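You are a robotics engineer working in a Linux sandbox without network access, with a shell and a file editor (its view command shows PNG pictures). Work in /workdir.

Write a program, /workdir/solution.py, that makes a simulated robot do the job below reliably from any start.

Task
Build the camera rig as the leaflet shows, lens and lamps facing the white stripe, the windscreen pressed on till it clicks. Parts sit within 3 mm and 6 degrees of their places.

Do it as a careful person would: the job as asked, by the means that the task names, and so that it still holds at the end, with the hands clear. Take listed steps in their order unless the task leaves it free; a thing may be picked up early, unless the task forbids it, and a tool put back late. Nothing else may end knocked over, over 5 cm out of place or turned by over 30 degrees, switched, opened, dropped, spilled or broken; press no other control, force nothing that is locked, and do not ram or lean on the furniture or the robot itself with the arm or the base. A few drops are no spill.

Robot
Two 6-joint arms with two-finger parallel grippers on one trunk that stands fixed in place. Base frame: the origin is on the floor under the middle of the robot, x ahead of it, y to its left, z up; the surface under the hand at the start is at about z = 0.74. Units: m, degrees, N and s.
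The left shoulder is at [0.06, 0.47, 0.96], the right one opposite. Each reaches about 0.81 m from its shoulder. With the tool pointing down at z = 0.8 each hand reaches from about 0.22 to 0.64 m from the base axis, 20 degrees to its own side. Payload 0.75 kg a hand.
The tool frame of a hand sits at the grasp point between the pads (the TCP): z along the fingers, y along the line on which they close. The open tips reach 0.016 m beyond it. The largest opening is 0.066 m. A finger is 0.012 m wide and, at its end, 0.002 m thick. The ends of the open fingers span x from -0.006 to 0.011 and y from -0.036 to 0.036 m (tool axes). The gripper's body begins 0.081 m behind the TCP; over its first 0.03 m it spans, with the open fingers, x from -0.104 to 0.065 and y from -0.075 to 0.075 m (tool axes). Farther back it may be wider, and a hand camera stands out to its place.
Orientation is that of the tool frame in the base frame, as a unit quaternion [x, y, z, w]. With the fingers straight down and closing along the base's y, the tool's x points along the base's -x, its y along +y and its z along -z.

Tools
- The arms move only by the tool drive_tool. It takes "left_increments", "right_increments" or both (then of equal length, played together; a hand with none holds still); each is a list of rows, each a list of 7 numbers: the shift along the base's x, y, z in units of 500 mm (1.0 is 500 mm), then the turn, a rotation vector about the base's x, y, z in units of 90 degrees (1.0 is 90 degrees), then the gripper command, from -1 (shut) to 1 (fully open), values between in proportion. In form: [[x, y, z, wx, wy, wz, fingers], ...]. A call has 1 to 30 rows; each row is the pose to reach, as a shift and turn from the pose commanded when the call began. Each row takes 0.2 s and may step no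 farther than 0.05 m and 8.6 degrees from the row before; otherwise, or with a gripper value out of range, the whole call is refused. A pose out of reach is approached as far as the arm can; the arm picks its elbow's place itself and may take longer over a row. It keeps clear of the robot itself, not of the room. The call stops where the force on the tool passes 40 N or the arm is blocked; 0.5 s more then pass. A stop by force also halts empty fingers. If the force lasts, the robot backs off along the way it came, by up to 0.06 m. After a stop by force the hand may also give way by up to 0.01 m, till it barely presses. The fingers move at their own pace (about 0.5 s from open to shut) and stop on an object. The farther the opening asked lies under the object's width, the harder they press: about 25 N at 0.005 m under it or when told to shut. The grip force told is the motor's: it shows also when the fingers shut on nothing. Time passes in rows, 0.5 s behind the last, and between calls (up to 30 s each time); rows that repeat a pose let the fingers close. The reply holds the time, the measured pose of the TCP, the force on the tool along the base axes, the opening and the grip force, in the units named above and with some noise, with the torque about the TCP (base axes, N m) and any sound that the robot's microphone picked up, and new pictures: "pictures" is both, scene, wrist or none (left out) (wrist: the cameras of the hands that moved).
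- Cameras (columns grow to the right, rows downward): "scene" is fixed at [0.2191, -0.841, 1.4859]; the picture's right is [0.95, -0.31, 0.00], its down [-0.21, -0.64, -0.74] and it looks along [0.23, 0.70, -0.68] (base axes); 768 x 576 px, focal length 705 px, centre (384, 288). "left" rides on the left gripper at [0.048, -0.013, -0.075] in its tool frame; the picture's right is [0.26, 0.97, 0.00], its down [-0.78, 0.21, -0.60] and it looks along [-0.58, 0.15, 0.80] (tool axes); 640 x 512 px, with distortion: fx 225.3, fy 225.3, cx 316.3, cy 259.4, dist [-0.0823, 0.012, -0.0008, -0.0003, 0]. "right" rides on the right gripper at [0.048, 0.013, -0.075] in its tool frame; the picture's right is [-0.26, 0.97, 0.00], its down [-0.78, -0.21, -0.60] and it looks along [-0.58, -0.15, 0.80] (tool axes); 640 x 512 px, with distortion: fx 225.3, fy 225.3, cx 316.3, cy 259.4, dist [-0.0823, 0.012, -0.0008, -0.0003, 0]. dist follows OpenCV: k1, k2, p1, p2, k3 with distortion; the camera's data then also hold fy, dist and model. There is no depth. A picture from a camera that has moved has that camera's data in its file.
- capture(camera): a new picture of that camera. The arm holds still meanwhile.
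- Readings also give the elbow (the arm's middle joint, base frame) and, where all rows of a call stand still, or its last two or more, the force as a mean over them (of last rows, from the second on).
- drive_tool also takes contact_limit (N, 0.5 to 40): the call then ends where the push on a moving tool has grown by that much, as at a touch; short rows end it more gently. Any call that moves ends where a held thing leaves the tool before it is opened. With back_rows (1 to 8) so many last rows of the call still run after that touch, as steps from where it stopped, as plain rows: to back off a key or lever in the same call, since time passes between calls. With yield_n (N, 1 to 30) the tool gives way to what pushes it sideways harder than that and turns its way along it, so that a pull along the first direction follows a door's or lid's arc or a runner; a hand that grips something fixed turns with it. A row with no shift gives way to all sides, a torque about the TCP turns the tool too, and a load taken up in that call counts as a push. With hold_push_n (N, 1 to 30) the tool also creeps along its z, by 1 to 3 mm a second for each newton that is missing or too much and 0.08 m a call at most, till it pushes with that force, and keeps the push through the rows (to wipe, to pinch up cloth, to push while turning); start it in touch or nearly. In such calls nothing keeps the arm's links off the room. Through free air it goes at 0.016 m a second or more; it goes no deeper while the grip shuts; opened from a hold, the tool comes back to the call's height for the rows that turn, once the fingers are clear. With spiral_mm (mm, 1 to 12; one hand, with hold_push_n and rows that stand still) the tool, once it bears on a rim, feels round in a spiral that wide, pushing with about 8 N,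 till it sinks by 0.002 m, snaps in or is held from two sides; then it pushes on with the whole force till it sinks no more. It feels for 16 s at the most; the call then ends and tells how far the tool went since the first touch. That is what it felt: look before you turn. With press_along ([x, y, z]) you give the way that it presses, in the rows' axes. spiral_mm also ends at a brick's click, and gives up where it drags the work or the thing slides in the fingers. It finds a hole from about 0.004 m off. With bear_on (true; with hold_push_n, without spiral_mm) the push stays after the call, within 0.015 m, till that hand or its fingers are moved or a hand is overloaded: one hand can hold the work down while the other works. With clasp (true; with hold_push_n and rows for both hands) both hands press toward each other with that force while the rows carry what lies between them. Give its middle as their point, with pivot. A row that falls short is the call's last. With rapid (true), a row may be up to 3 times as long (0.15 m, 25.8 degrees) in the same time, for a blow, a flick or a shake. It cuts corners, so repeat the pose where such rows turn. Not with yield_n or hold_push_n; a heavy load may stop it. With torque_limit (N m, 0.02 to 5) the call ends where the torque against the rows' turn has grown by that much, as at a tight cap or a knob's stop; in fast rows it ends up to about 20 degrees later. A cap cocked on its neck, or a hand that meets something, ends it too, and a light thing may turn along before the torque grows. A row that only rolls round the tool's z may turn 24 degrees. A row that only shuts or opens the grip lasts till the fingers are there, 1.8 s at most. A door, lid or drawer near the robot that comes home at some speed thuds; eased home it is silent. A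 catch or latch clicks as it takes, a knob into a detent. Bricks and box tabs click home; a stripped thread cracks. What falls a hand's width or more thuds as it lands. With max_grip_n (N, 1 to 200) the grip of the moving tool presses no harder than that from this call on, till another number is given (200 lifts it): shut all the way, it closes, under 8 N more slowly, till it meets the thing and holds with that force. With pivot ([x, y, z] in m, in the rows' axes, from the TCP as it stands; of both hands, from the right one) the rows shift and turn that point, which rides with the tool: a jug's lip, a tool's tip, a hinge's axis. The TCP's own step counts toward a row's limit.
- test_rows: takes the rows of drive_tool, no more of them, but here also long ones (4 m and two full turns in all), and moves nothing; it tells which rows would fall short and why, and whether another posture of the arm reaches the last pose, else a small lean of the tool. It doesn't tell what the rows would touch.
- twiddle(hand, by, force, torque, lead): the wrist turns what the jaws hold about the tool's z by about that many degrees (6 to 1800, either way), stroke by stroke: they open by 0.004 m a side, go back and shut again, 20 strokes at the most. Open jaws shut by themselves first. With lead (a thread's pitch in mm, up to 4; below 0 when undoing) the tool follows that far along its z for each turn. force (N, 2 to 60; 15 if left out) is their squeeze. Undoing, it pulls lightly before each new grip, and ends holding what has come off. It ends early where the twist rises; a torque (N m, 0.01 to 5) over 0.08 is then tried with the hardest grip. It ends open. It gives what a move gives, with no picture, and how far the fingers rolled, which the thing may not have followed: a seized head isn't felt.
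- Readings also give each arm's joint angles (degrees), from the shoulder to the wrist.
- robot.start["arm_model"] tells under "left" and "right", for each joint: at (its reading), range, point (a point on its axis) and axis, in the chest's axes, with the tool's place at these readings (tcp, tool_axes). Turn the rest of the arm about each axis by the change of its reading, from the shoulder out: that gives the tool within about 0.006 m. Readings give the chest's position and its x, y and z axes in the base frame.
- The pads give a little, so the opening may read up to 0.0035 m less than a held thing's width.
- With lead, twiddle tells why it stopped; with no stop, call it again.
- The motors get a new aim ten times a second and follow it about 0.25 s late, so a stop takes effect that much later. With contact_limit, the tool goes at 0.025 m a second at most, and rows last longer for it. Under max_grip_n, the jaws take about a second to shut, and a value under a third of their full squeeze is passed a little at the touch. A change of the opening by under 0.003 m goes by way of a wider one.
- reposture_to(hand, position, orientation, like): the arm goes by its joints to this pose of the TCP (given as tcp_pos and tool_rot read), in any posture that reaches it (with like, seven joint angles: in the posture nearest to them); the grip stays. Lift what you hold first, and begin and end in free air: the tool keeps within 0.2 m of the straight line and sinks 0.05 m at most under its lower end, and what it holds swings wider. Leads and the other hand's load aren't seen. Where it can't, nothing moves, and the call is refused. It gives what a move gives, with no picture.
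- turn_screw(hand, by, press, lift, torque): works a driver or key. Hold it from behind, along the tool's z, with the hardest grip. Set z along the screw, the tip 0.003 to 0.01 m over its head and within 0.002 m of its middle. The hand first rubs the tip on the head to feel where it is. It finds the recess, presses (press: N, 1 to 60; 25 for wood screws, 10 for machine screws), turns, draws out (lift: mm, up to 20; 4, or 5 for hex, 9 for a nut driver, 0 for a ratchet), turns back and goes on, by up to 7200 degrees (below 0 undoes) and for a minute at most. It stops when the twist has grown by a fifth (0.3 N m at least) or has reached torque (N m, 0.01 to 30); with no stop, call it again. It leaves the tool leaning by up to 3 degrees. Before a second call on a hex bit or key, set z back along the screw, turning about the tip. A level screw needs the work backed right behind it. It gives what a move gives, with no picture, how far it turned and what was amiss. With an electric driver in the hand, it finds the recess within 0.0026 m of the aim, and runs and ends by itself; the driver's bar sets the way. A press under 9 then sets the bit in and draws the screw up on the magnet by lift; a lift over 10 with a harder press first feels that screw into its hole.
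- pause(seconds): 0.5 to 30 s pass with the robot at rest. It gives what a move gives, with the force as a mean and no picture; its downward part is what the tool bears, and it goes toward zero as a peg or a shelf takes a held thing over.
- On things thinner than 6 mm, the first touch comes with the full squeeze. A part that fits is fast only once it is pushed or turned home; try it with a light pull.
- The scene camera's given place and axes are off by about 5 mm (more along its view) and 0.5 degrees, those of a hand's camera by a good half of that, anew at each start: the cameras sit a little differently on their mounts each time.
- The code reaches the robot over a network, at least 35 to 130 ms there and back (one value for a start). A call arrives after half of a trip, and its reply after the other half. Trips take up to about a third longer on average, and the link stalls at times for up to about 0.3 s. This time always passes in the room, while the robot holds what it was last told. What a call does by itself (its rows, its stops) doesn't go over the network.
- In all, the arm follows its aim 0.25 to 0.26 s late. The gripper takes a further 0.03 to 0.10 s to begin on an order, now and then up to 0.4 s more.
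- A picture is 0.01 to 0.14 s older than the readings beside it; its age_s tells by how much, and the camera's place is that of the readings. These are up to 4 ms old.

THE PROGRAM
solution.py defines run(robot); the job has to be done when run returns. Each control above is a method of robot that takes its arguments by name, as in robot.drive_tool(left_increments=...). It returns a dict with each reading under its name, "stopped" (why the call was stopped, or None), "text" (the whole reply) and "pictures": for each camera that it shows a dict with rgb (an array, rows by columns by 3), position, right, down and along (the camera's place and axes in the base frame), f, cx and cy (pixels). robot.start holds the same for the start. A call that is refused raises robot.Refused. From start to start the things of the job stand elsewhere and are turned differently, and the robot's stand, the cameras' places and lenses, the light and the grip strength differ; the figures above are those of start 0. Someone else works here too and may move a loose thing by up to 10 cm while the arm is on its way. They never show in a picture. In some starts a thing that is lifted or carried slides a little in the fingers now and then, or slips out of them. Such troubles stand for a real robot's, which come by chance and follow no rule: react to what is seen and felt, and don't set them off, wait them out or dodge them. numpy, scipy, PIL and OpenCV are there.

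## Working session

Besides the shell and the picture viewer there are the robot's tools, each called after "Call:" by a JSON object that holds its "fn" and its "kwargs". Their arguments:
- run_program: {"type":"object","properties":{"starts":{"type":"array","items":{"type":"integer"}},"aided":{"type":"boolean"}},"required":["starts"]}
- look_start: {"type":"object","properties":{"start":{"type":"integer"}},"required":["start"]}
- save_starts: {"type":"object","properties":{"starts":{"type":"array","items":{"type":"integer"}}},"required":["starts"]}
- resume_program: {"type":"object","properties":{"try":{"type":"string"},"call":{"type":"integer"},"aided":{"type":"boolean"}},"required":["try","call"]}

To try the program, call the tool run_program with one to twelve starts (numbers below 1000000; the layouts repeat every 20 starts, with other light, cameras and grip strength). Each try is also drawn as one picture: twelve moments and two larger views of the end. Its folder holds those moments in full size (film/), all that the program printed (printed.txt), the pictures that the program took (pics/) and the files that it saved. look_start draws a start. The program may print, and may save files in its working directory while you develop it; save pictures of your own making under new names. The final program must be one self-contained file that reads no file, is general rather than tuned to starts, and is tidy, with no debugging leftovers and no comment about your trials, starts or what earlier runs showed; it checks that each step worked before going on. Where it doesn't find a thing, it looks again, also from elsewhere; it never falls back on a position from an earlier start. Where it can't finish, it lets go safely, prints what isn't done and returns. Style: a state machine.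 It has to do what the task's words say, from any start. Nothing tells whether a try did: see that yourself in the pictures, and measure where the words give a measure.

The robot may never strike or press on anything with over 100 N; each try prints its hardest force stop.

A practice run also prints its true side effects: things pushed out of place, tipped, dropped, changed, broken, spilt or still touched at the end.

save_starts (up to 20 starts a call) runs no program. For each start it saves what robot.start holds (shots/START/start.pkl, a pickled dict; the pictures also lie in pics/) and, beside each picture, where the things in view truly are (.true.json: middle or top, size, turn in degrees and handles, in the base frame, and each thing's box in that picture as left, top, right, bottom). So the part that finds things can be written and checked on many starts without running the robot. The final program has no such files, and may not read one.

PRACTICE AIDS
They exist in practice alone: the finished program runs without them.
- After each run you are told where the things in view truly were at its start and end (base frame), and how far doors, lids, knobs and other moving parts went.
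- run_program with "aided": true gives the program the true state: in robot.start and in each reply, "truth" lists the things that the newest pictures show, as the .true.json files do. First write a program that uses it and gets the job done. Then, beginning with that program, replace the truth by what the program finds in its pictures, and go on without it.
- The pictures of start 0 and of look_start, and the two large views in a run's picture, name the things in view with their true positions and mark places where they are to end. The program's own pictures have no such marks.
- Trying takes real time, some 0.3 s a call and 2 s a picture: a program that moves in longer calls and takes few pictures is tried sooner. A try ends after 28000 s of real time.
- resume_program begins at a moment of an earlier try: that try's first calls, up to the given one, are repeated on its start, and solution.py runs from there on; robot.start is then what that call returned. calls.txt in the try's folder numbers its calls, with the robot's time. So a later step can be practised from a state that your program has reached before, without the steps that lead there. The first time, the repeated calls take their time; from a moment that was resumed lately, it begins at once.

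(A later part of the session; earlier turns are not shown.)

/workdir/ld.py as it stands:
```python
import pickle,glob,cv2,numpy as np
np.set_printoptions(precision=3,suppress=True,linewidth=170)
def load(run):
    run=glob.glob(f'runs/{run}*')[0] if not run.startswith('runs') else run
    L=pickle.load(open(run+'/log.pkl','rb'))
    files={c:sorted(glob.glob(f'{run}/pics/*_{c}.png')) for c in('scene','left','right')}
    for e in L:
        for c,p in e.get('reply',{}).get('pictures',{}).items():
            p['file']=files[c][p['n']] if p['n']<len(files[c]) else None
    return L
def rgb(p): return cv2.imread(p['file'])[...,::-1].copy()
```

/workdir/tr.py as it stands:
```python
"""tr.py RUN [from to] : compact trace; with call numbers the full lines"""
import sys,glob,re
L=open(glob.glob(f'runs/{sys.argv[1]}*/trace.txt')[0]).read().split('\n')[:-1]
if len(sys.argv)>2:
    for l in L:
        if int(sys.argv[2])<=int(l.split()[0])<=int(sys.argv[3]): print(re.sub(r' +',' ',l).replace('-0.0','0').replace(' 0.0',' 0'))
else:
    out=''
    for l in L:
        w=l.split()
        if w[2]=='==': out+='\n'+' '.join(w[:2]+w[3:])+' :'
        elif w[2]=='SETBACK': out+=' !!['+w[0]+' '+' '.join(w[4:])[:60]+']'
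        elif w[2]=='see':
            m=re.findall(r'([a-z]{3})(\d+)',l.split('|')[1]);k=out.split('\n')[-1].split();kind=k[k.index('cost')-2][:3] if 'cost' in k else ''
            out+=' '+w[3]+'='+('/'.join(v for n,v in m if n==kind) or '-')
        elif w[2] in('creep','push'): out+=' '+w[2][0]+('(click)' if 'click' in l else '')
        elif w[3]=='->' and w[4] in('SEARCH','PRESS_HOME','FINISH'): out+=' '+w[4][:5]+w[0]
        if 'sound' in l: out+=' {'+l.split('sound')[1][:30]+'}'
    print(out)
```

```bash
cd /workdir && python tr.py 020_start161 | tail -14 | cut -c1-700; python tr.py 020_start161 331 420 | cut -c1-150
```

```text
312 685 left filter filter right cost 1.9 seats lean 19>20 w 30 : r60=80 r61=81 c r62=89 r63=85 r64=81 c r65=81 c c c c PRESS325 p r66=84
331 733 right filter filter left cost 3.0 seats lean 18>20 w 30 : l70=90 l71=77 c l72=70 l73=70 l74=64 c l75=76 !![341 the part has slid in the fingers] p l76=70 !![344 the part has slid in the fingers] p l77=61 l78=77 c l79=79 c c c c p p PRESS356 p p p { thud} l80=56 r67=36 l81=57 l82=78 r68=60 !![371 the part isn't in its place]
371 822 right filter filter left cost 7.2 seats lean 22>20 w 30 : l83=76 l84=98 c c c l85=42 l86=45 !![380 the part has slid in the fingers] p l87=49 p p !![387 out of reach] l88=- l89=- SEARC389 r69=5 l90=33 l91=- l92=2 l93=6 r70=1 l94=- r71=15 l95=- r72=- l96=19 r73=19 r74=- r75=- !![414 the part isn't to be seen] l97=31 l98=38 SEARC417 r76=5 l99=- l100=- l101=2 l102=4 r77=3 l103=- r78=21 l104=- r79=- l105=23 r80=15 l106=25 l107=29 SEARC442 r81=-
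444 1190 right pole lamp right cost 13.4 stop lean 50>46 w 51 : r82=7 SEARC447 r83=-
448 1218 right pole pole left cost 11.4 stop lean 22>30 w 16 : l108=70 l109=52 c c c !![457 the part has slipped out] SEARC459 l111=- l112=- l113=- l114=- l115=-
464 1281 right pole pole left cost 8.9 stop lean 12>30 w 16 : l116=62 l117=56 c l118=61 l119=66 p p l120=64 l121=36 l122=- SEARC478
478 1328 right pole pole left cost 2.8 seats lean 40>50 w 16 : l123=53 l124=68 !![481 stopped in row 2 (left hand): the force on the tool passed i]
482 1338 right pole pole left cost 2.8 seats lean 40>50 w 16 : l125=53 l126=62 !![485 stopped in row 3 (left hand): the force on the tool passed i]
486 1345 right pole pole left cost 2.8 seats lean 40>50 w 16 : l127=51 l128=53 !![489 stopped in row 2 (left hand): the force on the tool passed i]
490 1352 right pole pole left cost 2.8 seats lean 40>50 w 16 : l129=50 l130=18 l131=46 SEARC493 l132=- l133=-
495 1367 right pole pole left cost 3.4 seats lean 43>50 w 16 : l134=79 l135=74 c l136=75 l137=80 l138=82 c l139=82 c PRESS505 p l140=82
509 1402 right lamp lamp left cost 22.1 stop lean 39>40 w 31 : l141=34 !![510 the part lies the other way round] !![510 no way to take the part] SEARC510 l142=- l143=- !![512 no way to take the part] SEARC512 l144=- l145=- !![514 no way to take the part] SEARC514 l146=- l147=- !![516 no way to take the part] SEARC516 l148=- l149=- l150=- l151=- l152=- l153=-
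522 1488 right lamp lamp left cost 11.3 stop lean 20>70 w 56 : l154=88 l155=85 c l156=88 l157=80 p p l158=88
534 1524 right lamp lamp left cost 1.8 seats lean 50>40 w 36 : l159=83 l160=86 c l161=87 l162=81 l163=81 c l164=80 c c c c PRESS547 p l165=82 !![551 no way to take the part] SEARC552 r84=- r85=- !![555 no way to take the part] SEARC555 r86=- r87=- r88=- !![559 no way to take the part] SEARC559 r89=- r90=- !![561 no way to take the part] SEARC561 r91=- r92=- !![563 no way to take the part] SEARC563 r93=- r94=- !![565 no way to take the part] SEARC565 r95=- r96=- !![567 no way to take the part] SEARC567 r97=- r98=- !![569 no way to take the part] FINIS569
331 733 travel 6 seat 0 0 0.6 0 0 0 | F 1.5 0.5 -2.7 w 38.0
331 733 see r66 seat -0.3 -0.2 -0.1 -0.8 0.2 0.2 | lam72 fil84
331 733 check -> CHOOSE
331 733 == right filter filter left cost 3.0 seats lean 18>20 w 30
332 737 travel 13 tool 168.1 -882.5 -194.2 1.8 -28.4 -0.7 | F 2.9 -0.5 1.6 w 38.0
333 740 travel 8 tool -0.4 -1.1 -56.6 -0.4 -0.4 -0.1 | F -4.2 0.4 0.5 w 43.7
333 740 see l70 tool -0.5 -0.9 -56.5 -0.4 -0.5 0.2 | fil90
334 742 travel 6 tool -0.6 1.2 -11.3 0.1 0.3 0 | F 0.8 0.1 2.0 w 43.7
334 742 see l71 tool -0.4 1.2 -11.5 0.2 0.2 0.3 | fil77
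335 743 creep 2 tool 0.1 0.2 -1.1 0.1 -0.1 -0.2 | F -0.1 -0.4 2.8 w 43.7
335 743 approach -> GRASP
336 744 grip 2 tool 0 0.3 -0.7 0.1 -0.1 -0.3 | F 2.5 -0.1 7.9 w 29.2
337 746 travel 6 inhand 0.1 0 0.7 0 0.1 0 | F 0.4 -0.6 -2.2 w 29.2
337 746 see l72 inhand 1.2 -0.1 1.6 -0.3 0.8 0.3 | fil70
337 746 grasp -> CARRY
339 755 travel 27 miss -0.8 1.0 72.9 0.8 -0.9 -0.3 | F 9.0 -6.0 1.5 w 29.2
339 755 see l73 miss -1.2 2.0 71.0 0.6 -0.2 -0.2 | lam69 fil70
339 755 carry -> INSERT
340 758 travel 3 miss 2.0 -1.1 58.2 0.1 0.1 0.3 | F 7.6 -6.0 1.9 w 29.2
340 758 see l74 miss 2.2 -0.3 56.1 5.6 1.0 0.6 | lam52 fil64
341 760 creep 3 miss -1.3 0.6 52.2 0.2 0.3 0 | F 6.9 -5.7 0.4 w 29.2
341 760 see l75 miss -2.0 0.2 45.9 -0.5 -0.3 -0.2 | lam45 fil76
341 760 SETBACK insert the part has slid in the fingers
342 761 push 1 miss -2.5 1.0 45.1 -0.4 -0.2 -0.2 | F 0.1 -0.4 -0.1 w 29.2
343 763 travel 5 miss -0.7 1.7 70.1 -0.3 -0.5 0.1 | F -4.5 4.0 -1.5 w 29.2
343 763 recover -> CARRY
344 765 travel 3 miss -1.2 0.2 75.6 0 0.2 0 | F -0.3 -0.7 -3.6 w 29.2
344 765 see l76 miss -1.3 0.3 75.1 0.6 0.2 0.3 | lam66 fil70
344 765 SETBACK carry the part has slid in the fingers
345 767 push 1 miss -3.8 -6.4 68.6 -4.4 0.3 0 | F -2.5 3.7 -2.4 w 29.2
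346 769 travel 4 miss -4.1 -6.4 92.5 -4.3 0.2 0 | F -6.7 5.2 -3.1 w 29.2
346 769 recover -> CARRY
347 770 travel 3 miss -1.8 2.3 73.6 0 0.1 -0.3 | F -6.4 5.4 -2.3 w 29.2
347 770 see l77 miss -1.5 0.8 73.5 -0.2 0.2 -0.4 | lam83 fil61
347 770 carry -> INSERT
348 774 travel 4 miss 1.1 -1.9 55.4 0 0.1 -0.1 | F 7.4 -6.6 1.2 w 29.2
348 774 see l78 miss 1.1 -0.4 55.9 0.5 0.9 -0.2 | lam80 fil77
349 776 creep 1 miss 0.3 1.1 53.5 0.8 0.9 0.2 | F 7.5 -7.0 1.1 w 29.2
349 776 see l79 miss 0.5 0.6 54.1 0.6 1.7 0.3 | lam81 fil79
350 777 creep 1 miss 1.1 -1.0 52.8 0.3 1.1 -0.1 | F 4.1 -3.6 -0.1 w 29.2
351 778 creep 1 miss 0.3 -1.4 53.2 0.3 1.2 -0.4 | F 3.6 -4.3 -0.2 w 29.2
352 779 creep 1 miss 1.7 1.3 47.2 0.8 0.9 -0.4 | F 7.6 -4.9 2.2 w 29.2
353 780 creep 2 miss -2.1 0.7 45.4 0.7 1.6 -0.7 | F 4.8 -3.3 1.9 w 29.2
354 781 push 1 miss 0 5.1 42.2 1.5 1.2 -0.4 | F -1.7 2.6 -0.6 w 29.2
355 782 slide 1 miss -2.0 3.4 42.7 1.2 1.6 -0.5 | F -1.2 0.3 1.0 w 29.2
356 782 push 1 miss -0.6 7.1 40.8 2.0 1.3 -0.3 | F -3.1 2.4 -1.0 w 29.2
356 782 insert -> PRESS_HOME
357 784 slide 3 miss -0.8 4.8 31.5 1.4 1.2 0 | F 0.6 -1.2 3.6 w 29.2
358 785 slide 3 miss -3.6 -3.3 30.3 -0.4 2.0 -0.4 | F 3.9 -2.9 15.1 w 28.9
359 786 push 2 miss -2.3 -2.7 30.6 -0.2 1.9 -0.2 | F 1.2 -0.3 5.1 w 29.0
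360 787 push 1 miss -1.3 -0.4 30.4 0.1 1.7 0 | F -0.1 0 11.4 w 28.9
360 787 press_home -> CHECK
361 788 push 2 miss -0.1 0.3 30.9 0.3 1.4 0.2 | F 2.3 -1.3 0.9 w 29.2
362 789 grip 2 seat 0 0 15.5 0 0 0 | F 4.9 -3.3 1.2 w 37.9 sound thud
363 791 travel 5 seat 0 0 15.5 0 0 0 | F 0.5 -1.7 -1.6 w 37.9
363 791 see l80 seat 0 0.1 -1.1 -1.0 0.8 -1.1 | lam80 fil56
365 798 travel 25 seat 0 0.1 -1.1 -1.0 0.8 -1.1 | F 3.2 0.1 2.4 w 37.9
366 802 travel 17 seat 0 0.1 -1.1 -1.0 0.8 -1.1 | F -3.9 -4.2 0.6 w 66.2
366 802 see r67 seat 0 0.1 -1.0 -1.0 0.8 -1.1 | lam89 fil36
367 807 travel 17 seat 0 0.1 -1.0 -1.0 0.8 -1.1 | F 2.5 0.4 0.7 w 66.2
368 810 travel 11 seat 0 0.1 -1.0 -1.0 0.8 -1.1 | F -3.1 2.8 -0.6 w 66.0
368 810 see l81 seat -1.2 0.3 -4.2 -0.7 2.3 -0.5 | lam74 fil57
369 814 travel 12 seat -1.2 0.3 -4.2 -0.7 2.3 -0.5 | F -2.0 0.1 -0.2 w 66.0
369 814 see l82 seat -1.1 -0.1 -6.7 -0.2 3.8 -1.5 | lam84 fil78
370 818 travel 15 seat -1.1 -0.1 -6.7 -0.2 3.8 -1.5 | F 2.3 0.1 1.9 w 66.0
371 822 travel 17 seat -1.1 -0.1 -6.7 -0.2 3.8 -1.5 | F -2.5 -5.3 -0.8 w 66.2
371 822 see r68 seat -2.2 -0.2 -11.3 -1.8 3.9 0.2 | lam74 fil60
371 822 SETBACK check the part isn't in its place
371 822 recover -> CHOOSE
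371 822 == right filter filter left cost 7.2 seats lean 22>20 w 30
372 829 travel 16 tool 216.1 -607.9 -190.5 -1.6 11.7 4.1 | F 3.4 -0.1 1.1 w 66.2
373 833 travel 13 tool 1.3 1.1 -54.5 -0.2 -0.2 0.2 | F -4.3 3.7 -1.1 w 43.0
373 833 see l83 tool -2.7 -0.1 -52.0 -0.8 0.6 -2.1 | lam77 fil76
374 836 travel 8 tool -2.5 0.5 -13.0 -0.1 0 -0.4 | F -3.4 3.2 0.3 w 43.0
374 836 see l84 tool -2.5 0.4 -13.7 -0.3 -0.4 -0.7 | lam79 fil98
375 837 creep 2 tool -2.0 -3.4 -2.1 0.4 -0.7 -0.2 | F -1.4 0.8 1.6 w 43.0
376 838 creep 2 tool -0.3 1.6 0.7 -0.7 0 0.1 | F -1.2 0.7 0.1 w 43.0
377 839 creep 1 tool 0.2 1.3 2.0 -0.5 0.3 0 | F -0.4 1.0 2.2 w 43.2
377 839 approach -> GRASP
378 840 grip 2 tool 0.1 1.2 2.0 -0.5 0.3 0 | F -2.9 2.8 0.3 w 32.2
379 842 travel 6 miss 2.7 5.7 31.1 -1.8 3.0 -2.0 | F 0.9 -0.5 -3.0 w 32.2
379 842 see l85 miss 2.5 6.2 31.1 -1.7 3.0 -1.9 | lam69 bat13 fil42
379 842 grasp -> CARRY
380 847 travel 4 inhand 0 0 0 0 0 0 | F -5.0 6.3 9.5 w 32.2
380 847 see l86 inhand -0.5 0.1 0.1 0.4 -1.3 -0.5 | lam25 bat18 fil45
380 847 SETBACK carry the part has slid in the fingers
381 850 push 1 inhand -2.6 0.2 25.5 -1.1 -5.2 -1.5 | F 7.1 -5.0 6.7 w 32.2
382 852 travel 4 inhand -2.6 0.2 25.5 -1.1 -5.2 -1.5 | F -7.4 5.8 -2.1 w 32.0
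382 852 recover -> CARRY
383 853 travel 3 inhand 0 0 0 0 0 0 | F -8.5 5.0 -0.5 w 32.0
383 853 see l87 inhand -0.7 0 0.5 0.3 -1.0 -0.5 | lam25 bat14 fil49
383 853 carry -> SET_DOWN
384 857 slide 7 inhand 0 0.4 0.2 -0.4 -0.5 -0.3 | F 10.0 -5.9 4.5 w 32.0
385 858 push 1 inhand 0 0.4 0.2 -0.4 -0.5 -0.3 | F 7.6 -4.9 5.5 w 32.0
386 859 push 1 inhand 0 0.4 0.2 -0.4 -0.5 -0.3 | F -6.3 5.1 -2.4 w 32.0
387 860 grip 2 tool -0.3 -0.7 -0.1 0.5 0.5 0.2 | F -0.9 1.2 0.2 w 41.2
387 860 SETBACK set_down out of reach
387 860 recover -> CHOOSE
388 862 travel 4 | F 7.2 -5.3 2.0 w 66.1
388 862 see l88 | lam14 lea17
389 866 travel 15 | F 4.3 -1.3 0 w 66.1
389 866 see l89 | lam15 lea28 bat19 pol37
389 866 choose -> SEARCH
390 870 travel 14 | F 3.2 1.3 1.4 w 66.1
391 875 travel 17 | F -3.9 -3.9 0.7 w 66.2
391 875 see r69 | fil5 pol18 lea15
392 886 travel 17 | F 3.1 0.5 0 w 66.2
393 889 travel 10 | F -1.8 2.0 -1.4 w 66.1
393 889 see l90 | fil33 pol39
394 896 travel 7 | F -2.9 2.6 1.7 w 66.1
394 896 see l91 | pol38 lea34
396 907 travel 27 | F -7.9 4.9 -0.6 w 66.1
396 907 see l92 | fil2 lea0
398 919 travel 27 | F 7.9 0.3 -2.1 w 66.1
398 919 see l93 | lea36 fil6 pol37
399 927 travel 15 | F 2.7 0.6 1.2 w 66.1
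400 931 travel 15 | F -6.7 -4.8 -1.2 w 66.2
400 931 see r70 | lea24 fil1
401 938 travel 15 | F 3.5 -1.1 1.6 w 66.2
402 942 travel 14 | F -0.4 -0.4 0.9 w 66.1
402 942 see l94 | lea28
403 949 travel 14 | F 0.9 -0.1 -2.0 w 66.1
404 953 travel 16 | F -2.5 -4.4 -0.2 w 66.2
404 953 see r71 | fil15 pol29 lea10
405 961 travel 15 | F 2.9 -0.2 1.5 w 66.2
406 964 travel 10 | F -4.6 -1.5 -0.9 w 66.1
406 964 see l95 | lea38
407 970 travel 10 | F 3.0 0.4 1.5 w 66.1
408 973 travel 14 | F -4.9 -1.8 0.7 w 66.2
408 973 see r72 | lea23
409 981 travel 14 | F 3.0 -0.7 0.1 w 66.2
410 984 travel 10 | F 0.5 0.3 0.7 w 66.1
410 984 see l96 | fil19
411 992 travel 10 | F 0.7 -0.4 -2.8 w 66.1
412 995 travel 10 | F -4.0 -2.3 0.2 w 66.2
412 995 see r73 | fil19 lea37 pol16
413 1003 travel 11 | F -2.4 0.7 0.6 w 66.2
413 1003 see r74 | 
414 1011 travel 9 | F 4.1 1.0 -0.6 w 66.2
414 1011 see r75 | 
414 1011 SETBACK search the part isn't to be seen
414 1011 recover -> CHOOSE
415 1019 travel 9 | F 1.1 -0.2 -2.1 w 66.2
416 1022 travel 13 | F -5.0 3.6 -0.6 w 66.1
416 1022 see l97 | fil31 pol23 lea23
417 1027 travel 15 | F 2.7 -2.2 -1.5 w 66.1
417 1027 see l98 | lea27 fil38 pol10
417 1027 choose -> SEARCH
418 1031 travel 14 | F 3.6 0.6 1.0 w 66.1
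419 1034 travel 15 | F -3.3 -4.8 -0.5 w 66.2
419 1034 see r76 | lea30 fil5
420 1047 travel 15 | F 3.5 0 1.8 w 66.2
```

```bash
cd /workdir && sleep 120; cat /tmp/rp161.log | tail -5; ls /tmp/snap/020_start161* | wc -l; cat sv4.py; cat sv3.py; ls runs/020_start161 runs/020_start161/film
```

```text
58
"""sv4.py RUN size zoom pics : crops round the part at work"""
from tv import *
import sys
ims=[];size,z=int(sys.argv[2]),int(sys.argv[3])
for n in sys.argv[4:]:
    run=sys.argv[1]
    if ':' in n: run,n=n.split(':')
    d=snap(run,n.rstrip('-'));W,v=d['world'],d['view'];b=d['part'];kw=dict(mask=False,bodies=[Body('drive',pose(p=(9,9,9)))]) if n[-1]=='-' else {}
    ims.append(crop(W,v,b,size,z,**kw));cv2.putText(ims[-1],n,(4,14),0,.5,(0,255,255),1)
mont(ims,min(len(ims),max(1,1290//ims[0].shape[1])),'v/a.png')
"""sv3.py RUN kind[index] size zoom pics : crops round a thing; prints its best local fit"""
from tv import *
import sys
ims=[];size,z=int(sys.argv[3]),int(sys.argv[4]);k=sys.argv[2];i=0
if k[-1].isdigit(): k,i=k[:-1],int(k[-1])
for n in sys.argv[5:]:
    d=snap(sys.argv[1],n.rstrip('-'));W,v=d['world'],d['view'];b=W.of_kind(k)[i];kw=dict(mask=False,bodies=[Body('drive',pose(p=(9,9,9)))]) if n[-1]=='-' else {}
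    ims.append(crop(W,v,b,size,z,**kw));cv2.putText(ims[-1],n,(4,14),0,.5,(0,255,255),1)
    s,p=W.trial(v,b.shape,b.place(),spread(4,3),[b]);print(n,'%.2f'%s,(gap(inv(b.place())@p,np.eye(4))*U).round(1),'T',(b.T[:3,3]*1e3).round(1))
mont(ims,min(len(ims),max(1,1290//ims[0].shape[1])),'v/a.png')
runs/020_start161:
calls.txt
film
film.png
log.pkl
pics
printed.txt
prog.py
solution.py
trace.txt

runs/020_start161/film:
00_0s.png
01_68s.png
02_122s.png
03_173s.png
04_253s.png
05_391s.png
06_537s.png
07_822s.png
08_970s.png
09_1146s.png
10_1427s.png
11_1666s.png
```

```bash
cd /workdir && cat src/b_shapes.py
```

```text
# ---------------------------------------------------------------- models of the things (mm)

GRAZING = 0.2       # a face seen at a flatter angle mirrors what lies behind it


def rect(width, depth, z, x=0.0, y=0.0):
    return np.array([[x + i * width / 2, y + j * depth / 2, z] for i, j in ((-1, -1), (1, -1), (1, 1), (-1, 1))])


def ring(radius, z, x=0.0, y=0.0, corners=20):
    angles = np.arange(corners) * 2 * np.pi / corners
    return np.c_[x + radius * np.cos(angles), y + radius * np.sin(angles), np.full(corners, z)]


def upright(points):
    """A flat outline stood up to face along y."""
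    return points[:, [0, 2, 1]]


def box_corners(box):
    return np.array(list(itertools.product(*box.T)))


def evenly(weights, count):
    """So many indices, spread in proportion to the weights."""
    return np.searchsorted(np.cumsum(weights), (np.arange(count) + 0.5) / count * weights.sum())


class Shape:
    """A thing made of convex solids and pockets. Its foot is at z = 0 and its front faces -y."""

    def __init__(self, symmetry=1):
        self.symmetry = symmetry        # turns about z that leave it the same; 0 for a round thing
        self.edges = np.zeros((0, 2, 3))
        self.ridges, self.facings = np.zeros((0, 4, 3)), np.zeros((0, 2, 3))    # edges between two faces
        self.solids, self.tubes, self.boxes, self.decals = [], [], [], []
        self.spots, self.tones = np.zeros((0, 3)), np.zeros(0, int)
        self.lettering = np.zeros((0, 3))       # points just under printed letters
        self.templates = {}

    def lines(self, starts, ends):
        self.edges = np.r_[self.edges, np.stack([starts, ends], 1) * MM]
        return self

    def outline(self, points):
        return self.lines(points, np.roll(points, -1, 0))

    def ridge(self, core, faces, rounding):
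        """An edge between two faces, rounded about a core line."""
        self.ridges = np.r_[self.ridges, [np.r_[core, np.multiply(faces, rounding)] * MM]]
        self.facings = np.r_[self.facings, [faces]]

    def solid(self, points, sign=1):
        self.solids.append((np.unique(ConvexHull(points * MM).equations.round(7), axis=0), sign))
        if sign > 0:
            self.boxes.append(np.array([points.min(0), points.max(0)]) * MM)
        return self

    def spot(self, points, tone):
        self.spots = np.r_[self.spots, np.reshape(points, (-1, 3)) * MM]
        self.tones = np.r_[self.tones, np.full(len(self.spots) - len(self.tones), TONES.index(tone))]
        return self

    def patch(self, corners, tone, margin=0.0):
        """Colour samples on a quadrilateral; they replace those that lay there."""
        if margin:
            inside = ((self.spots > (corners.min(0) - margin) * MM) & (self.spots < (corners.max(0) + margin) * MM))
            self.spots, self.tones = self.spots[~inside.all(1)], self.tones[~inside.all(1)]
        if tone:
            sides = corners[[1, 3]] - corners[0]
            a, b = ((np.arange(n) + 0.5) / n for n in np.ceil(np.sqrt(norm(sides)) / 1.8).astype(int))
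            self.spot(corners[0] + a[:, None, None] * sides[0] + b[:, None] * sides[1], tone)
        return self

    def decal(self, corners, tone, steepness=0.0):
        """A patch on a top face; its edges count where the sight line is at least so steep."""
        self.decals.append((np.stack([corners, np.roll(corners, -1, 0)], 1) * MM, steepness))
        return self.patch(corners, tone, 2.5)

    def box(self, width, depth, z0, z1, tone, rounding=0.0, x=0.0, y=0.0):
        """A box whose edges are rounded with a radius."""
        low, high = rect(width, depth, z0, x, y), rect(width, depth, z1, x, y)
        for face in [low, high] + [np.array([low[i], low[i - 1], high[i - 1], high[i]]) for i in range(4)]:
            self.patch(face, tone)
        middle, half = (low[0] + high[2]) / 2, (high[2] - low[0]) / 2
        self.solid(middle + box_corners(np.outer([-1, 1], half - 0.3 * rounding)))
        self.boxes[-1] = np.array([low[0], high[2]]) * MM
        for axis, *signs in itertools.product(range(3), (-1, 1), (-1, 1)):
            along, *faces = np.roll(np.eye(3), -axis, 0) * np.c_[[1, *signs]]
            self.ridge(middle + (np.outer([-1, 1], along) + sum(faces)) * (half - rounding), faces, rounding)
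        return self

    def pocket(self, width, depth, floor, top, x=0.0, y=0.0, chamfer=1.0, tone=None):
        throat = rect(width, depth, top - chamfer, x, y)
        mouth = rect(width + 2 * chamfer, depth + 2 * chamfer, top, x, y)
        self.solid(np.r_[rect(width, depth, floor, x, y), throat], -1).outline(throat)
        if chamfer:
            self.solid(np.r_[throat, mouth], -1).outline(mouth)
        return self.patch(mouth, tone, 1.0)

    def tube(self, low, high, tone, roundings=(0, 0)):
        """A cylinder or cone between two rings, whose ends may be rounded."""
        ends, hull = [], []
        for rim, other, rounding in zip((low, high), (high, low), roundings):
            outward, radial = unit(rim.mean(0) - other.mean(0)), unit(rim - rim.mean(0))
            core = rim - rounding * (outward + radial)
            for i in range(len(rim)):
                self.ridge(core[[i - 1, i]], [unit(radial[i - 1] + radial[i]), outward], rounding)
            ends.append(((rim.mean(0) - rounding * outward) * MM, norm(rim[0] - rim.mean(0)) * MM))
            hull += [core + rounding * outward, core + rounding * radial]
            self.spot((rim[::5] + rim.mean(0)) / 2, tone)
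        self.tubes.append(ends)
        return self.spot([low[::2] * t + high[::2] * (1 - t) for t in (0.25, 0.5, 0.75)], tone).solid(np.vstack(hull))

    @property
    def bounds(self):
        boxes = np.array(self.boxes)
        return boxes[:, 0].min(0), boxes[:, 1].max(0)

    @property
    def centre(self):
        return np.mean(self.bounds, 0)

    @property
    def radius(self):
        low, high = self.bounds
        return norm(high - low) / 2

    def edges_from(self, eye):
        """The edges as seen from the eye, and how well each is placed; on round surfaces they shift with the view."""
        facing = (self.facings * unit(eye - self.ridges[:, :2].mean(1, keepdims=True))).sum(2)
        crease = (facing > 0).all(1, keepdims=True)
        out = (unit(np.where(crease, 1, np.abs(facing[:, ::-1])))[..., None] * self.ridges[:, 2:]).sum(1)
        edges = [self.ridges[:, :2] + out[:, None], self.edges]
        edges += [rim for rim, steepness in self.decals if unit(eye - rim.mean((0, 1)))[2] > steepness]
        for (a, radius_a), (b, radius_b) in self.tubes:
            axis = unit(b - a)
            radial = (eye - a) - axis * ((eye - a) @ axis)
            cosine = min(radius_a / max(norm(radial), 1e-9), 0.99)
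            for side in (1, -1):
                n = unit(radial) * cosine + side * np.cross(axis, unit(radial)) * np.sqrt(1 - cosine ** 2)
                edges.append([[a + n * radius_a, b + n * radius_b]])
        edges = np.concatenate(edges)
        trust = (facing.max(1) / GRAZING).clip(0, 1) ** 2 / (1 + crease[:, 0] * (norm(out) / MM) ** 2)
        return edges, np.r_[trust, np.ones(len(edges) - len(trust))]

    def hides(self, eye, points, depth=0.5 * MM):
        """Whether the sight lines to the points run through the thing."""
        rays, through = points - eye, np.zeros(len(points))
        for planes, sign in self.solids:
            slope = rays @ planes[:, :3].T
            slope[np.abs(slope) < 1e-12] = 1e-12
            t = -(planes[:, :3] @ eye + planes[:, 3]) / slope
            enter, leave = np.where(slope < 0, t, 0).max(1), np.where(slope > 0, t, 1).min(1)
            through += sign * (leave.clip(None, 1) - enter.clip(0)).clip(0)
        return through * norm(rays) > depth

    def rests(self):
        """The ways it can lie on a flat surface, with its middle over the origin; upright comes first."""
        sides = [rot_z(k * np.pi / 2) for k in range(4 // (self.symmetry or 4))]
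        turns = [np.eye(3), *(rot_x(np.pi / 2) @ side for side in sides), rot_x(np.pi)]
        corners = box_corners(np.array(self.bounds) * [[1, 1, 0], [1, 1, 1]])
        return [pose(R, -np.r_[(R @ self.boxes[0].mean(0))[:2], (corners @ R[2]).min()]) for R in turns]

    def template(self, heading, height):
        """A fixed number of edge samples and colour spots, as seen from a direction (in steps of 15 degrees)."""
        if (heading, height) not in self.templates:
            direction = rot_z(heading * 15 * DEG) @ rot_y(-height * 15 * DEG) @ [1, 0, 0]
            distance = 0.3 + 2 * self.radius
            eye = self.centre + distance * direction
            points, along, weights = self.edge_samples(eye, self.radius / distance / 10)
            some = evenly(np.sqrt(weights), 60)
            shown = ~self.hides(eye, self.spots, 1.2 * MM) + 1e-9
            spots = evenly(shown / np.sqrt(np.bincount(self.tones, shown)[self.tones]), 24)
            self.templates[heading, height] = np.r_[points[some], self.spots[spots]], along[some], self.tones[spots]
        return self.templates[heading, height]

    def edge_samples(self, eye, spacing):
        """Visible points on the edges, an angle `spacing` apart, with the edges' directions and weights."""
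        edges, trust = self.edges_from(eye)
        along = edges[:, 1] - edges[:, 0]
        counts = np.ceil(norm(along) / norm(edges.mean(1) - eye) / spacing).astype(int).clip(1, 70) * (trust > 0)
        which = np.repeat(np.arange(len(edges)), counts)
        t = (np.arange(len(which)) - np.repeat(np.cumsum(counts) - counts, counts) + 0.5) / counts[which]
        points, along = edges[which, 0] + along[which] * t[:, None], unit(along)[which]
        keep = ~self.hides(eye, points) & (norm(np.cross(along, unit(points - eye))) > 0.2)
        return points[keep], along[keep], (trust / (1 + counts / 6))[which[keep]]


# Colours against the table's, as ranges of three logarithms: brightness, red over blue, green over both.
TONE_RANGES = {
    "dark": ((-9, -0.7), (-0.22, 0.15), (-0.08, 0.08)), "grey": ((-1.3, -0.2), (-0.2, -0.025), (-0.05, 0.05)),
    "white": ((-0.45, 9), (-0.2, 0.12), (-0.06, 0.06)), "pale": ((-0.8, 9), (-0.15, 0.55), (-0.06, 0.1)),
    "red": ((-9, 0), (0.15, 9), (-9, -0.11)), "blue": ((-9, 0), (-9, -0.22), (-0.3, 0.02)),
    "green": ((-9, 0), (-0.6, 0.2), (0.18, 9)), "amber": ((-9, 0.3), (0.75, 9), (0.06, 9)),
    "orange": ((-9, 0), (0.75, 9), (-0.05, 9)), "wood": ((-1.3, 0.1), (0.25, 0.75), (0, 0.13)),
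    "glass": ((-1.25, 0), (0.08, 0.55), (0, 0.2))}
TONES = tuple(TONE_RANGES)


def rack(side):
    shape = Shape().box(170, 130, 0, 18, "wood")
    shape.pocket(19, 19, 6, 18, 50 * side, 40, 0).pocket(70, 5, 6, 18, -40 * side, 40, 0)
    if side > 0:
        shape.outline(ring(11, 18, 60, -30.5))
        return shape.pocket(35, 17.5, 6, 18, 5, -30.5, 0).pocket(35, 17.5, 6, 18, -55, -30.5, 0)
    shape.pocket(24, 12, 6, 18, -58.5, -30.5, 0)
    return shape.pocket(30, 17, 6, 18, 0, -30.5, 0).pocket(35, 17, 6, 18, 58, -30.5, 0)


def on_leaflet(points):
    """A flat outline laid on the leaning leaflet."""
    return points @ rot_x(60.3 * DEG).T - [0, 96, 0]


def make_shapes():
    base = Shape().box(340, 119.5, 0, 22, "dark", 0.7).decal(rect(331, 10.3, 22.1, 0, -52), "white")
    base.pocket(51, 39, 14, 22).pocket(28.8, 14.8, 8, 22, 85, -30)
    base.pocket(16.5, 16.5, 6, 22, -135).pocket(16.5, 16.5, 6, 22, 135)

    camera = Shape().box(118, 41.6, 0, 66, "dark", 0.4)
    camera.tube(upright(ring(24.5, -20.8, 0, 35)), upright(ring(24.5, -50.9, 0, 35)), "dark", (0, 2.6))
    camera.boxes[1:] = [np.array([[-a, -51, 35 - b], [a, -21, 35 + b]]) * MM
                        for a, b in ((27, 12), (24, 19.5), (19.5, 24), (12, 27))]
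    camera.pocket(33.8, 15.8, 36, 66, 36).pocket(18.8, 18.8, 56, 66, -3).pocket(22.8, 10.8, 44, 66, -40)

    lamp = Shape().box(80, 36, 18, 74, "dark", 1.0).box(31, 30.6, 0, 18.7, "dark")
    lamp.pocket(33.8, 15.8, 44, 74, 0, 5).pocket(68.8, 3.8, 26, 74, 0, -11.5)
    window = upright(rect(59, 35, -18.05, 0, 49.7))
    lamp.outline(window).patch(window, "glass", 1.0)

    holder = Shape(4).box(28, 28, 13, 34, "grey", 0.2).box(18, 18, 0, 14, "grey", 1.4)
    holder.outline(ring(10.4, 33)).solid(np.r_[ring(10.4, 17), ring(11.4, 34)], -1).patch(rect(18, 18, 34), None, 2.0)

    remote = Shape(2).box(28, 14, 0, 56, "white", 3.2)
    for y in (-7.3, 7.3):
        remote.outline(upright(ring(6.8, y, 0, 42, 12))).patch(upright(rect(14, 14, y, 0, 42)), None, 2.0)
        remote.patch(upright(rect(9, 9, y, 0, 42)), "red")

    battery = Shape(2).box(33, 15, 0, 48, "blue", 1.7).decal(rect(24.3, 8.2, 47.8), "white", 0.45)
    battery.lettering = np.array(list(itertools.product(np.linspace(-11, 11, 12), (-6.72, 6.72), (36, 38.5, 41)))) * MM

    sheet, drawing = on_leaflet(rect(420, 300, 0, 0, 154.5)), on_leaflet(rect(143, 50, 0, 118.5, 48))
    leaflet = Shape().outline(sheet).outline(drawing).solid(on_leaflet(np.r_[rect(410, 290, 0, 0, 154.5),
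                                                                             rect(410, 290, -2, 0, 154.5)]))
    leaflet.boxes = [np.array([[-210, z * 0.57 - 96, z], [210, 96, z + 22]]) * MM for z in range(0, 265, 22)]
    plan = Shape().outline(drawing).patch(drawing, "dark").patch(on_leaflet(rect(143, 8, 0, 118.5, 16)), "white")
    plan.patch(on_leaflet(rect(143, 8, 0, 118.5, 80)), "white").boxes.append(drawing[::2] * MM)

    return {
        "leaflet": leaflet, "plan": plan, "base": base, "left rack": rack(1), "right rack": rack(-1),
        "camera": camera, "lamp": lamp, "holder": holder, "remote": remote, "battery": battery,
        "riser": Shape(2).box(50, 38, 0, 26.3, "red", 1.2).patch(rect(30, 18, 26), None, 2.0)
                         .box(29.6, 17.7, 26, 36, "pale"),
        "drive": Shape(2).box(22, 10, 0, 44, "orange", 1.5),
        "microphone": Shape(0).tube(ring(10, 0), ring(10, 44.8), "pale")
                              .tube(ring(10, 44.8), ring(10, 64), "dark", (0, 4.2)),
        "windscreen": Shape(0).tube(ring(18, 0), ring(18, 33), "green").tube(ring(18, 33), ring(11, 40), "green"),
        "pole": Shape(4).box(16.1, 16.1, 0, 85, "pale", 1.6),
        "filter": Shape(2).box(68, 3, 0, 54, "amber").box(30, 6, 54, 70, "amber", 1.0),
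    }


SHAPES = make_shapes()

# What stands in the racks: kind and the place of its foot.
RACK_STOCK = {"left rack": (("pole", (50, 40, 6)), ("filter", (-40, 40, 6))),
              "right rack": (("pole", (-50, 40, 6)), ("filter", (40, 40, 6)), ("drive", (-58.5, -30.5, 6)))}
STOCK = {"base": 1, "left rack": 1, "right rack": 1, "leaflet": 1, "camera": 1, "lamp": 2, "riser": 1, "windscreen": 1,
         "battery": 3, "holder": 1, "microphone": 1, "remote": 1, "pole": 2, "filter": 2, "drive": 1}

# A finger in the tool's axes with its pad at y = 0: two convex hulls, and its sharp edges.
FINGER_HULLS = (
    np.array([[-1, -0.3, 17], [12, -0.3, 17], [-1, 2.5, 17], [12, 2.5, 17],
              [-22, 5, -40], [23, 3, -42], [-22, 12, -40], [-13, 24, -42], [19, 24, -42]]) * MM,
    np.array([[-22, 5, -40], [23, 3, -42], [28, 4, -48], [30, 5, -57], [22, 6, -75], [-22, 6, -62], [-19, 6, -75],
              [23, 24, -42], [28, 25, -48], [30, 26, -57], [20, 33, -75], [-15, 33, -75]]) * MM)
PAD = np.array([4, 0, 5]) * MM      # middle of what the pads touch
FINGER = Shape().solid(FINGER_HULLS[0] / MM).solid(FINGER_HULLS[1] / MM)
FINGER_EDGES = np.array([[[10.9, 0.55, 16.4], [1.45, 0.28, 15.75]], [[-1.13, 0.14, 15.55], [-20.7, 5.52, -38.8]],
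                         [[9.29, 1.24, 13.9], [16.2, 15.7, -20.0]]])


def sphere_grid(xs, ys, zs, radius):
    return [(x, y, z, radius) for x in xs for y in ys for z in zs]


# Spheres (x, y, z, radius) that fill a finger, and the rest of the hand.
FINGER_SPHERES = np.array(
    sphere_grid((2, 6, 10), (1.2,), (15,), 1.2) + sphere_grid((0, 5, 10), (2.7,), (9,), 2.5)
    + sphere_grid((-2, 4, 10), (5,), (1,), 3.7) + sphere_grid((-5, 3, 10), (7.5,), (-9,), 5)
    + sphere_grid((-8, 1, 10), (10.5,), (-22,), 7.5) + sphere_grid((-11, 1, 13), (15,), (-39,), 10)
    + sphere_grid((-8, 16), (19,), (-60,), 14)) * MM
HAND_SPHERES = np.array(
    sphere_grid((-20, 20), (-55, -28, 0, 28, 55), (-100,), 21) + sphere_grid((-85, -55), (-15, 15), (-102, -132), 21)
    + sphere_grid((48,), (-12, 12), (-92,), 19) + sphere_grid((0,), (-35, 35), (-130,), 38)
    + sphere_grid((0,), (0,), (-165, -205), 42)) * MM
PLATFORM = np.array([[-0.25, -0.61, 0.78], [0.18, 0.61, 0.835]])        # the plate that the arms stand on
BOTH_FINGERS = np.array([[1, 1, 1], [1, -1, 1]])


def on_fingers(points, opening):
    """Points of the finger model on both fingers, in the tool's axes."""
    return np.stack([(points + [0, opening / 2, 0]) * side for side in BOTH_FINGERS])


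def hand_spheres(openings):
    """Centres and radii of the spheres of a whole hand, for one opening or several; the body has a margin."""
    spheres = np.r_[FINGER_SPHERES, FINGER_SPHERES * [1, -1, 1, 1], HAND_SPHERES + [0, 0, 0, 4 * MM]]
    side = np.repeat([1, -1, 0], [len(FINGER_SPHERES), len(FINGER_SPHERES), len(HAND_SPHERES)])
    return spheres[:, :3] + np.multiply.outer(openings, np.outer(side, [0, 0.5, 0])), spheres[:, 3]
```

```bash
cd /workdir && export OMP_NUM_THREADS=1 OPENBLAS_NUM_THREADS=1; while pgrep -f rp.py >/dev/null; do sleep 5; if [ -f /tmp/snap/020_start161/l87.pkl ]; then break; fi; done; ls /tmp/snap/020_start161 | tr '\n' ' ' | cut -c1-300; python sv4.py 020_start161 210 2 l73 l74 l75 l78 l79 l80
```

```text
l10.pkl l11.pkl l12.pkl l13.pkl l14.pkl l15.pkl l16.pkl l17.pkl l18.pkl l19.pkl l20.pkl l21.pkl l22.pkl l23.pkl l24.pkl l25.pkl l26.pkl l27.pkl l28.pkl l29.pkl l30.pkl l31.pkl l32.pkl l33.pkl l34.pkl l35.pkl l36.pkl l37.pkl l38.pkl l39.pkl l40.pkl l41.pkl l42.pkl l43.pkl l44.pkl l45.pkl l46.pkl l47.
```

View /workdir/v/a.png

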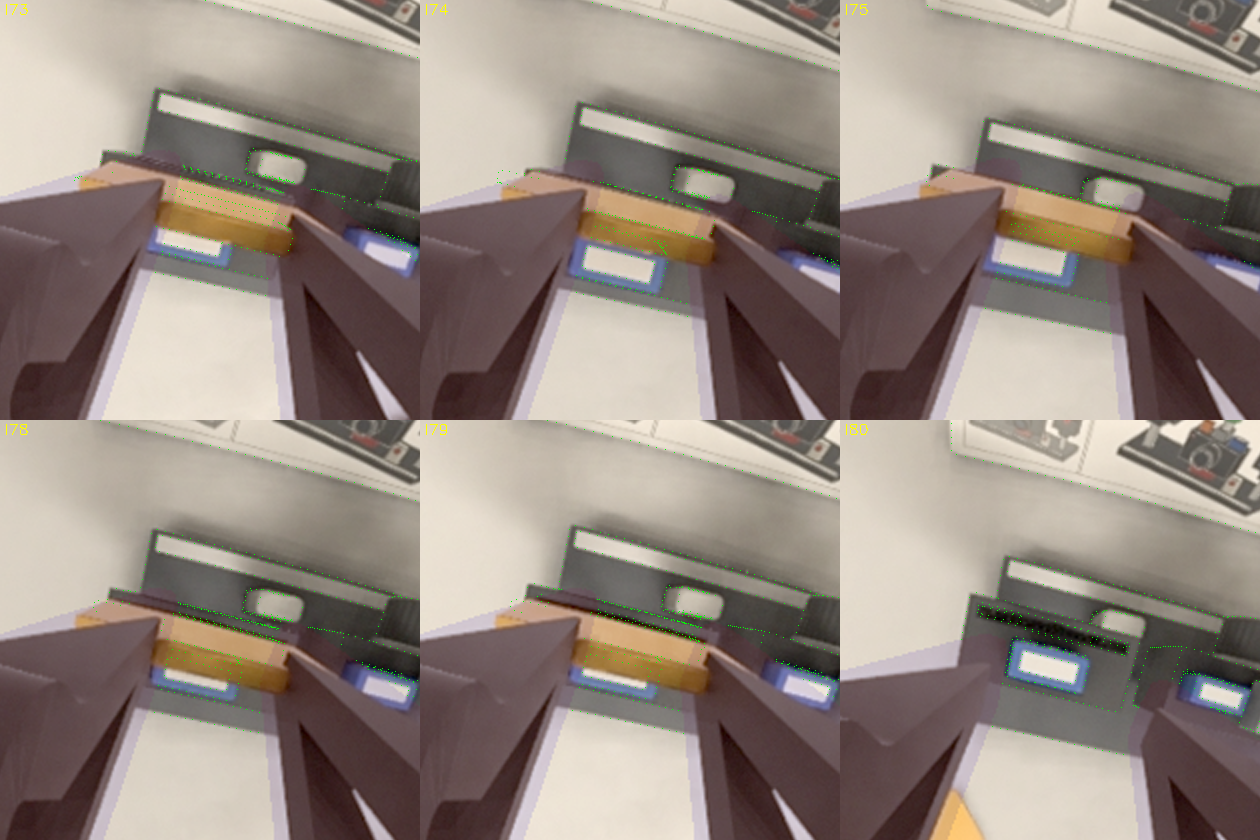

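```bash
cd /workdir && export OMP_NUM_THREADS=1 OPENBLAS_NUM_THREADS=1; sleep 60; python sv4.py 020_start161 210 2 r67 l82 l84 l85 l86 l87
```

```text
(no output)
```

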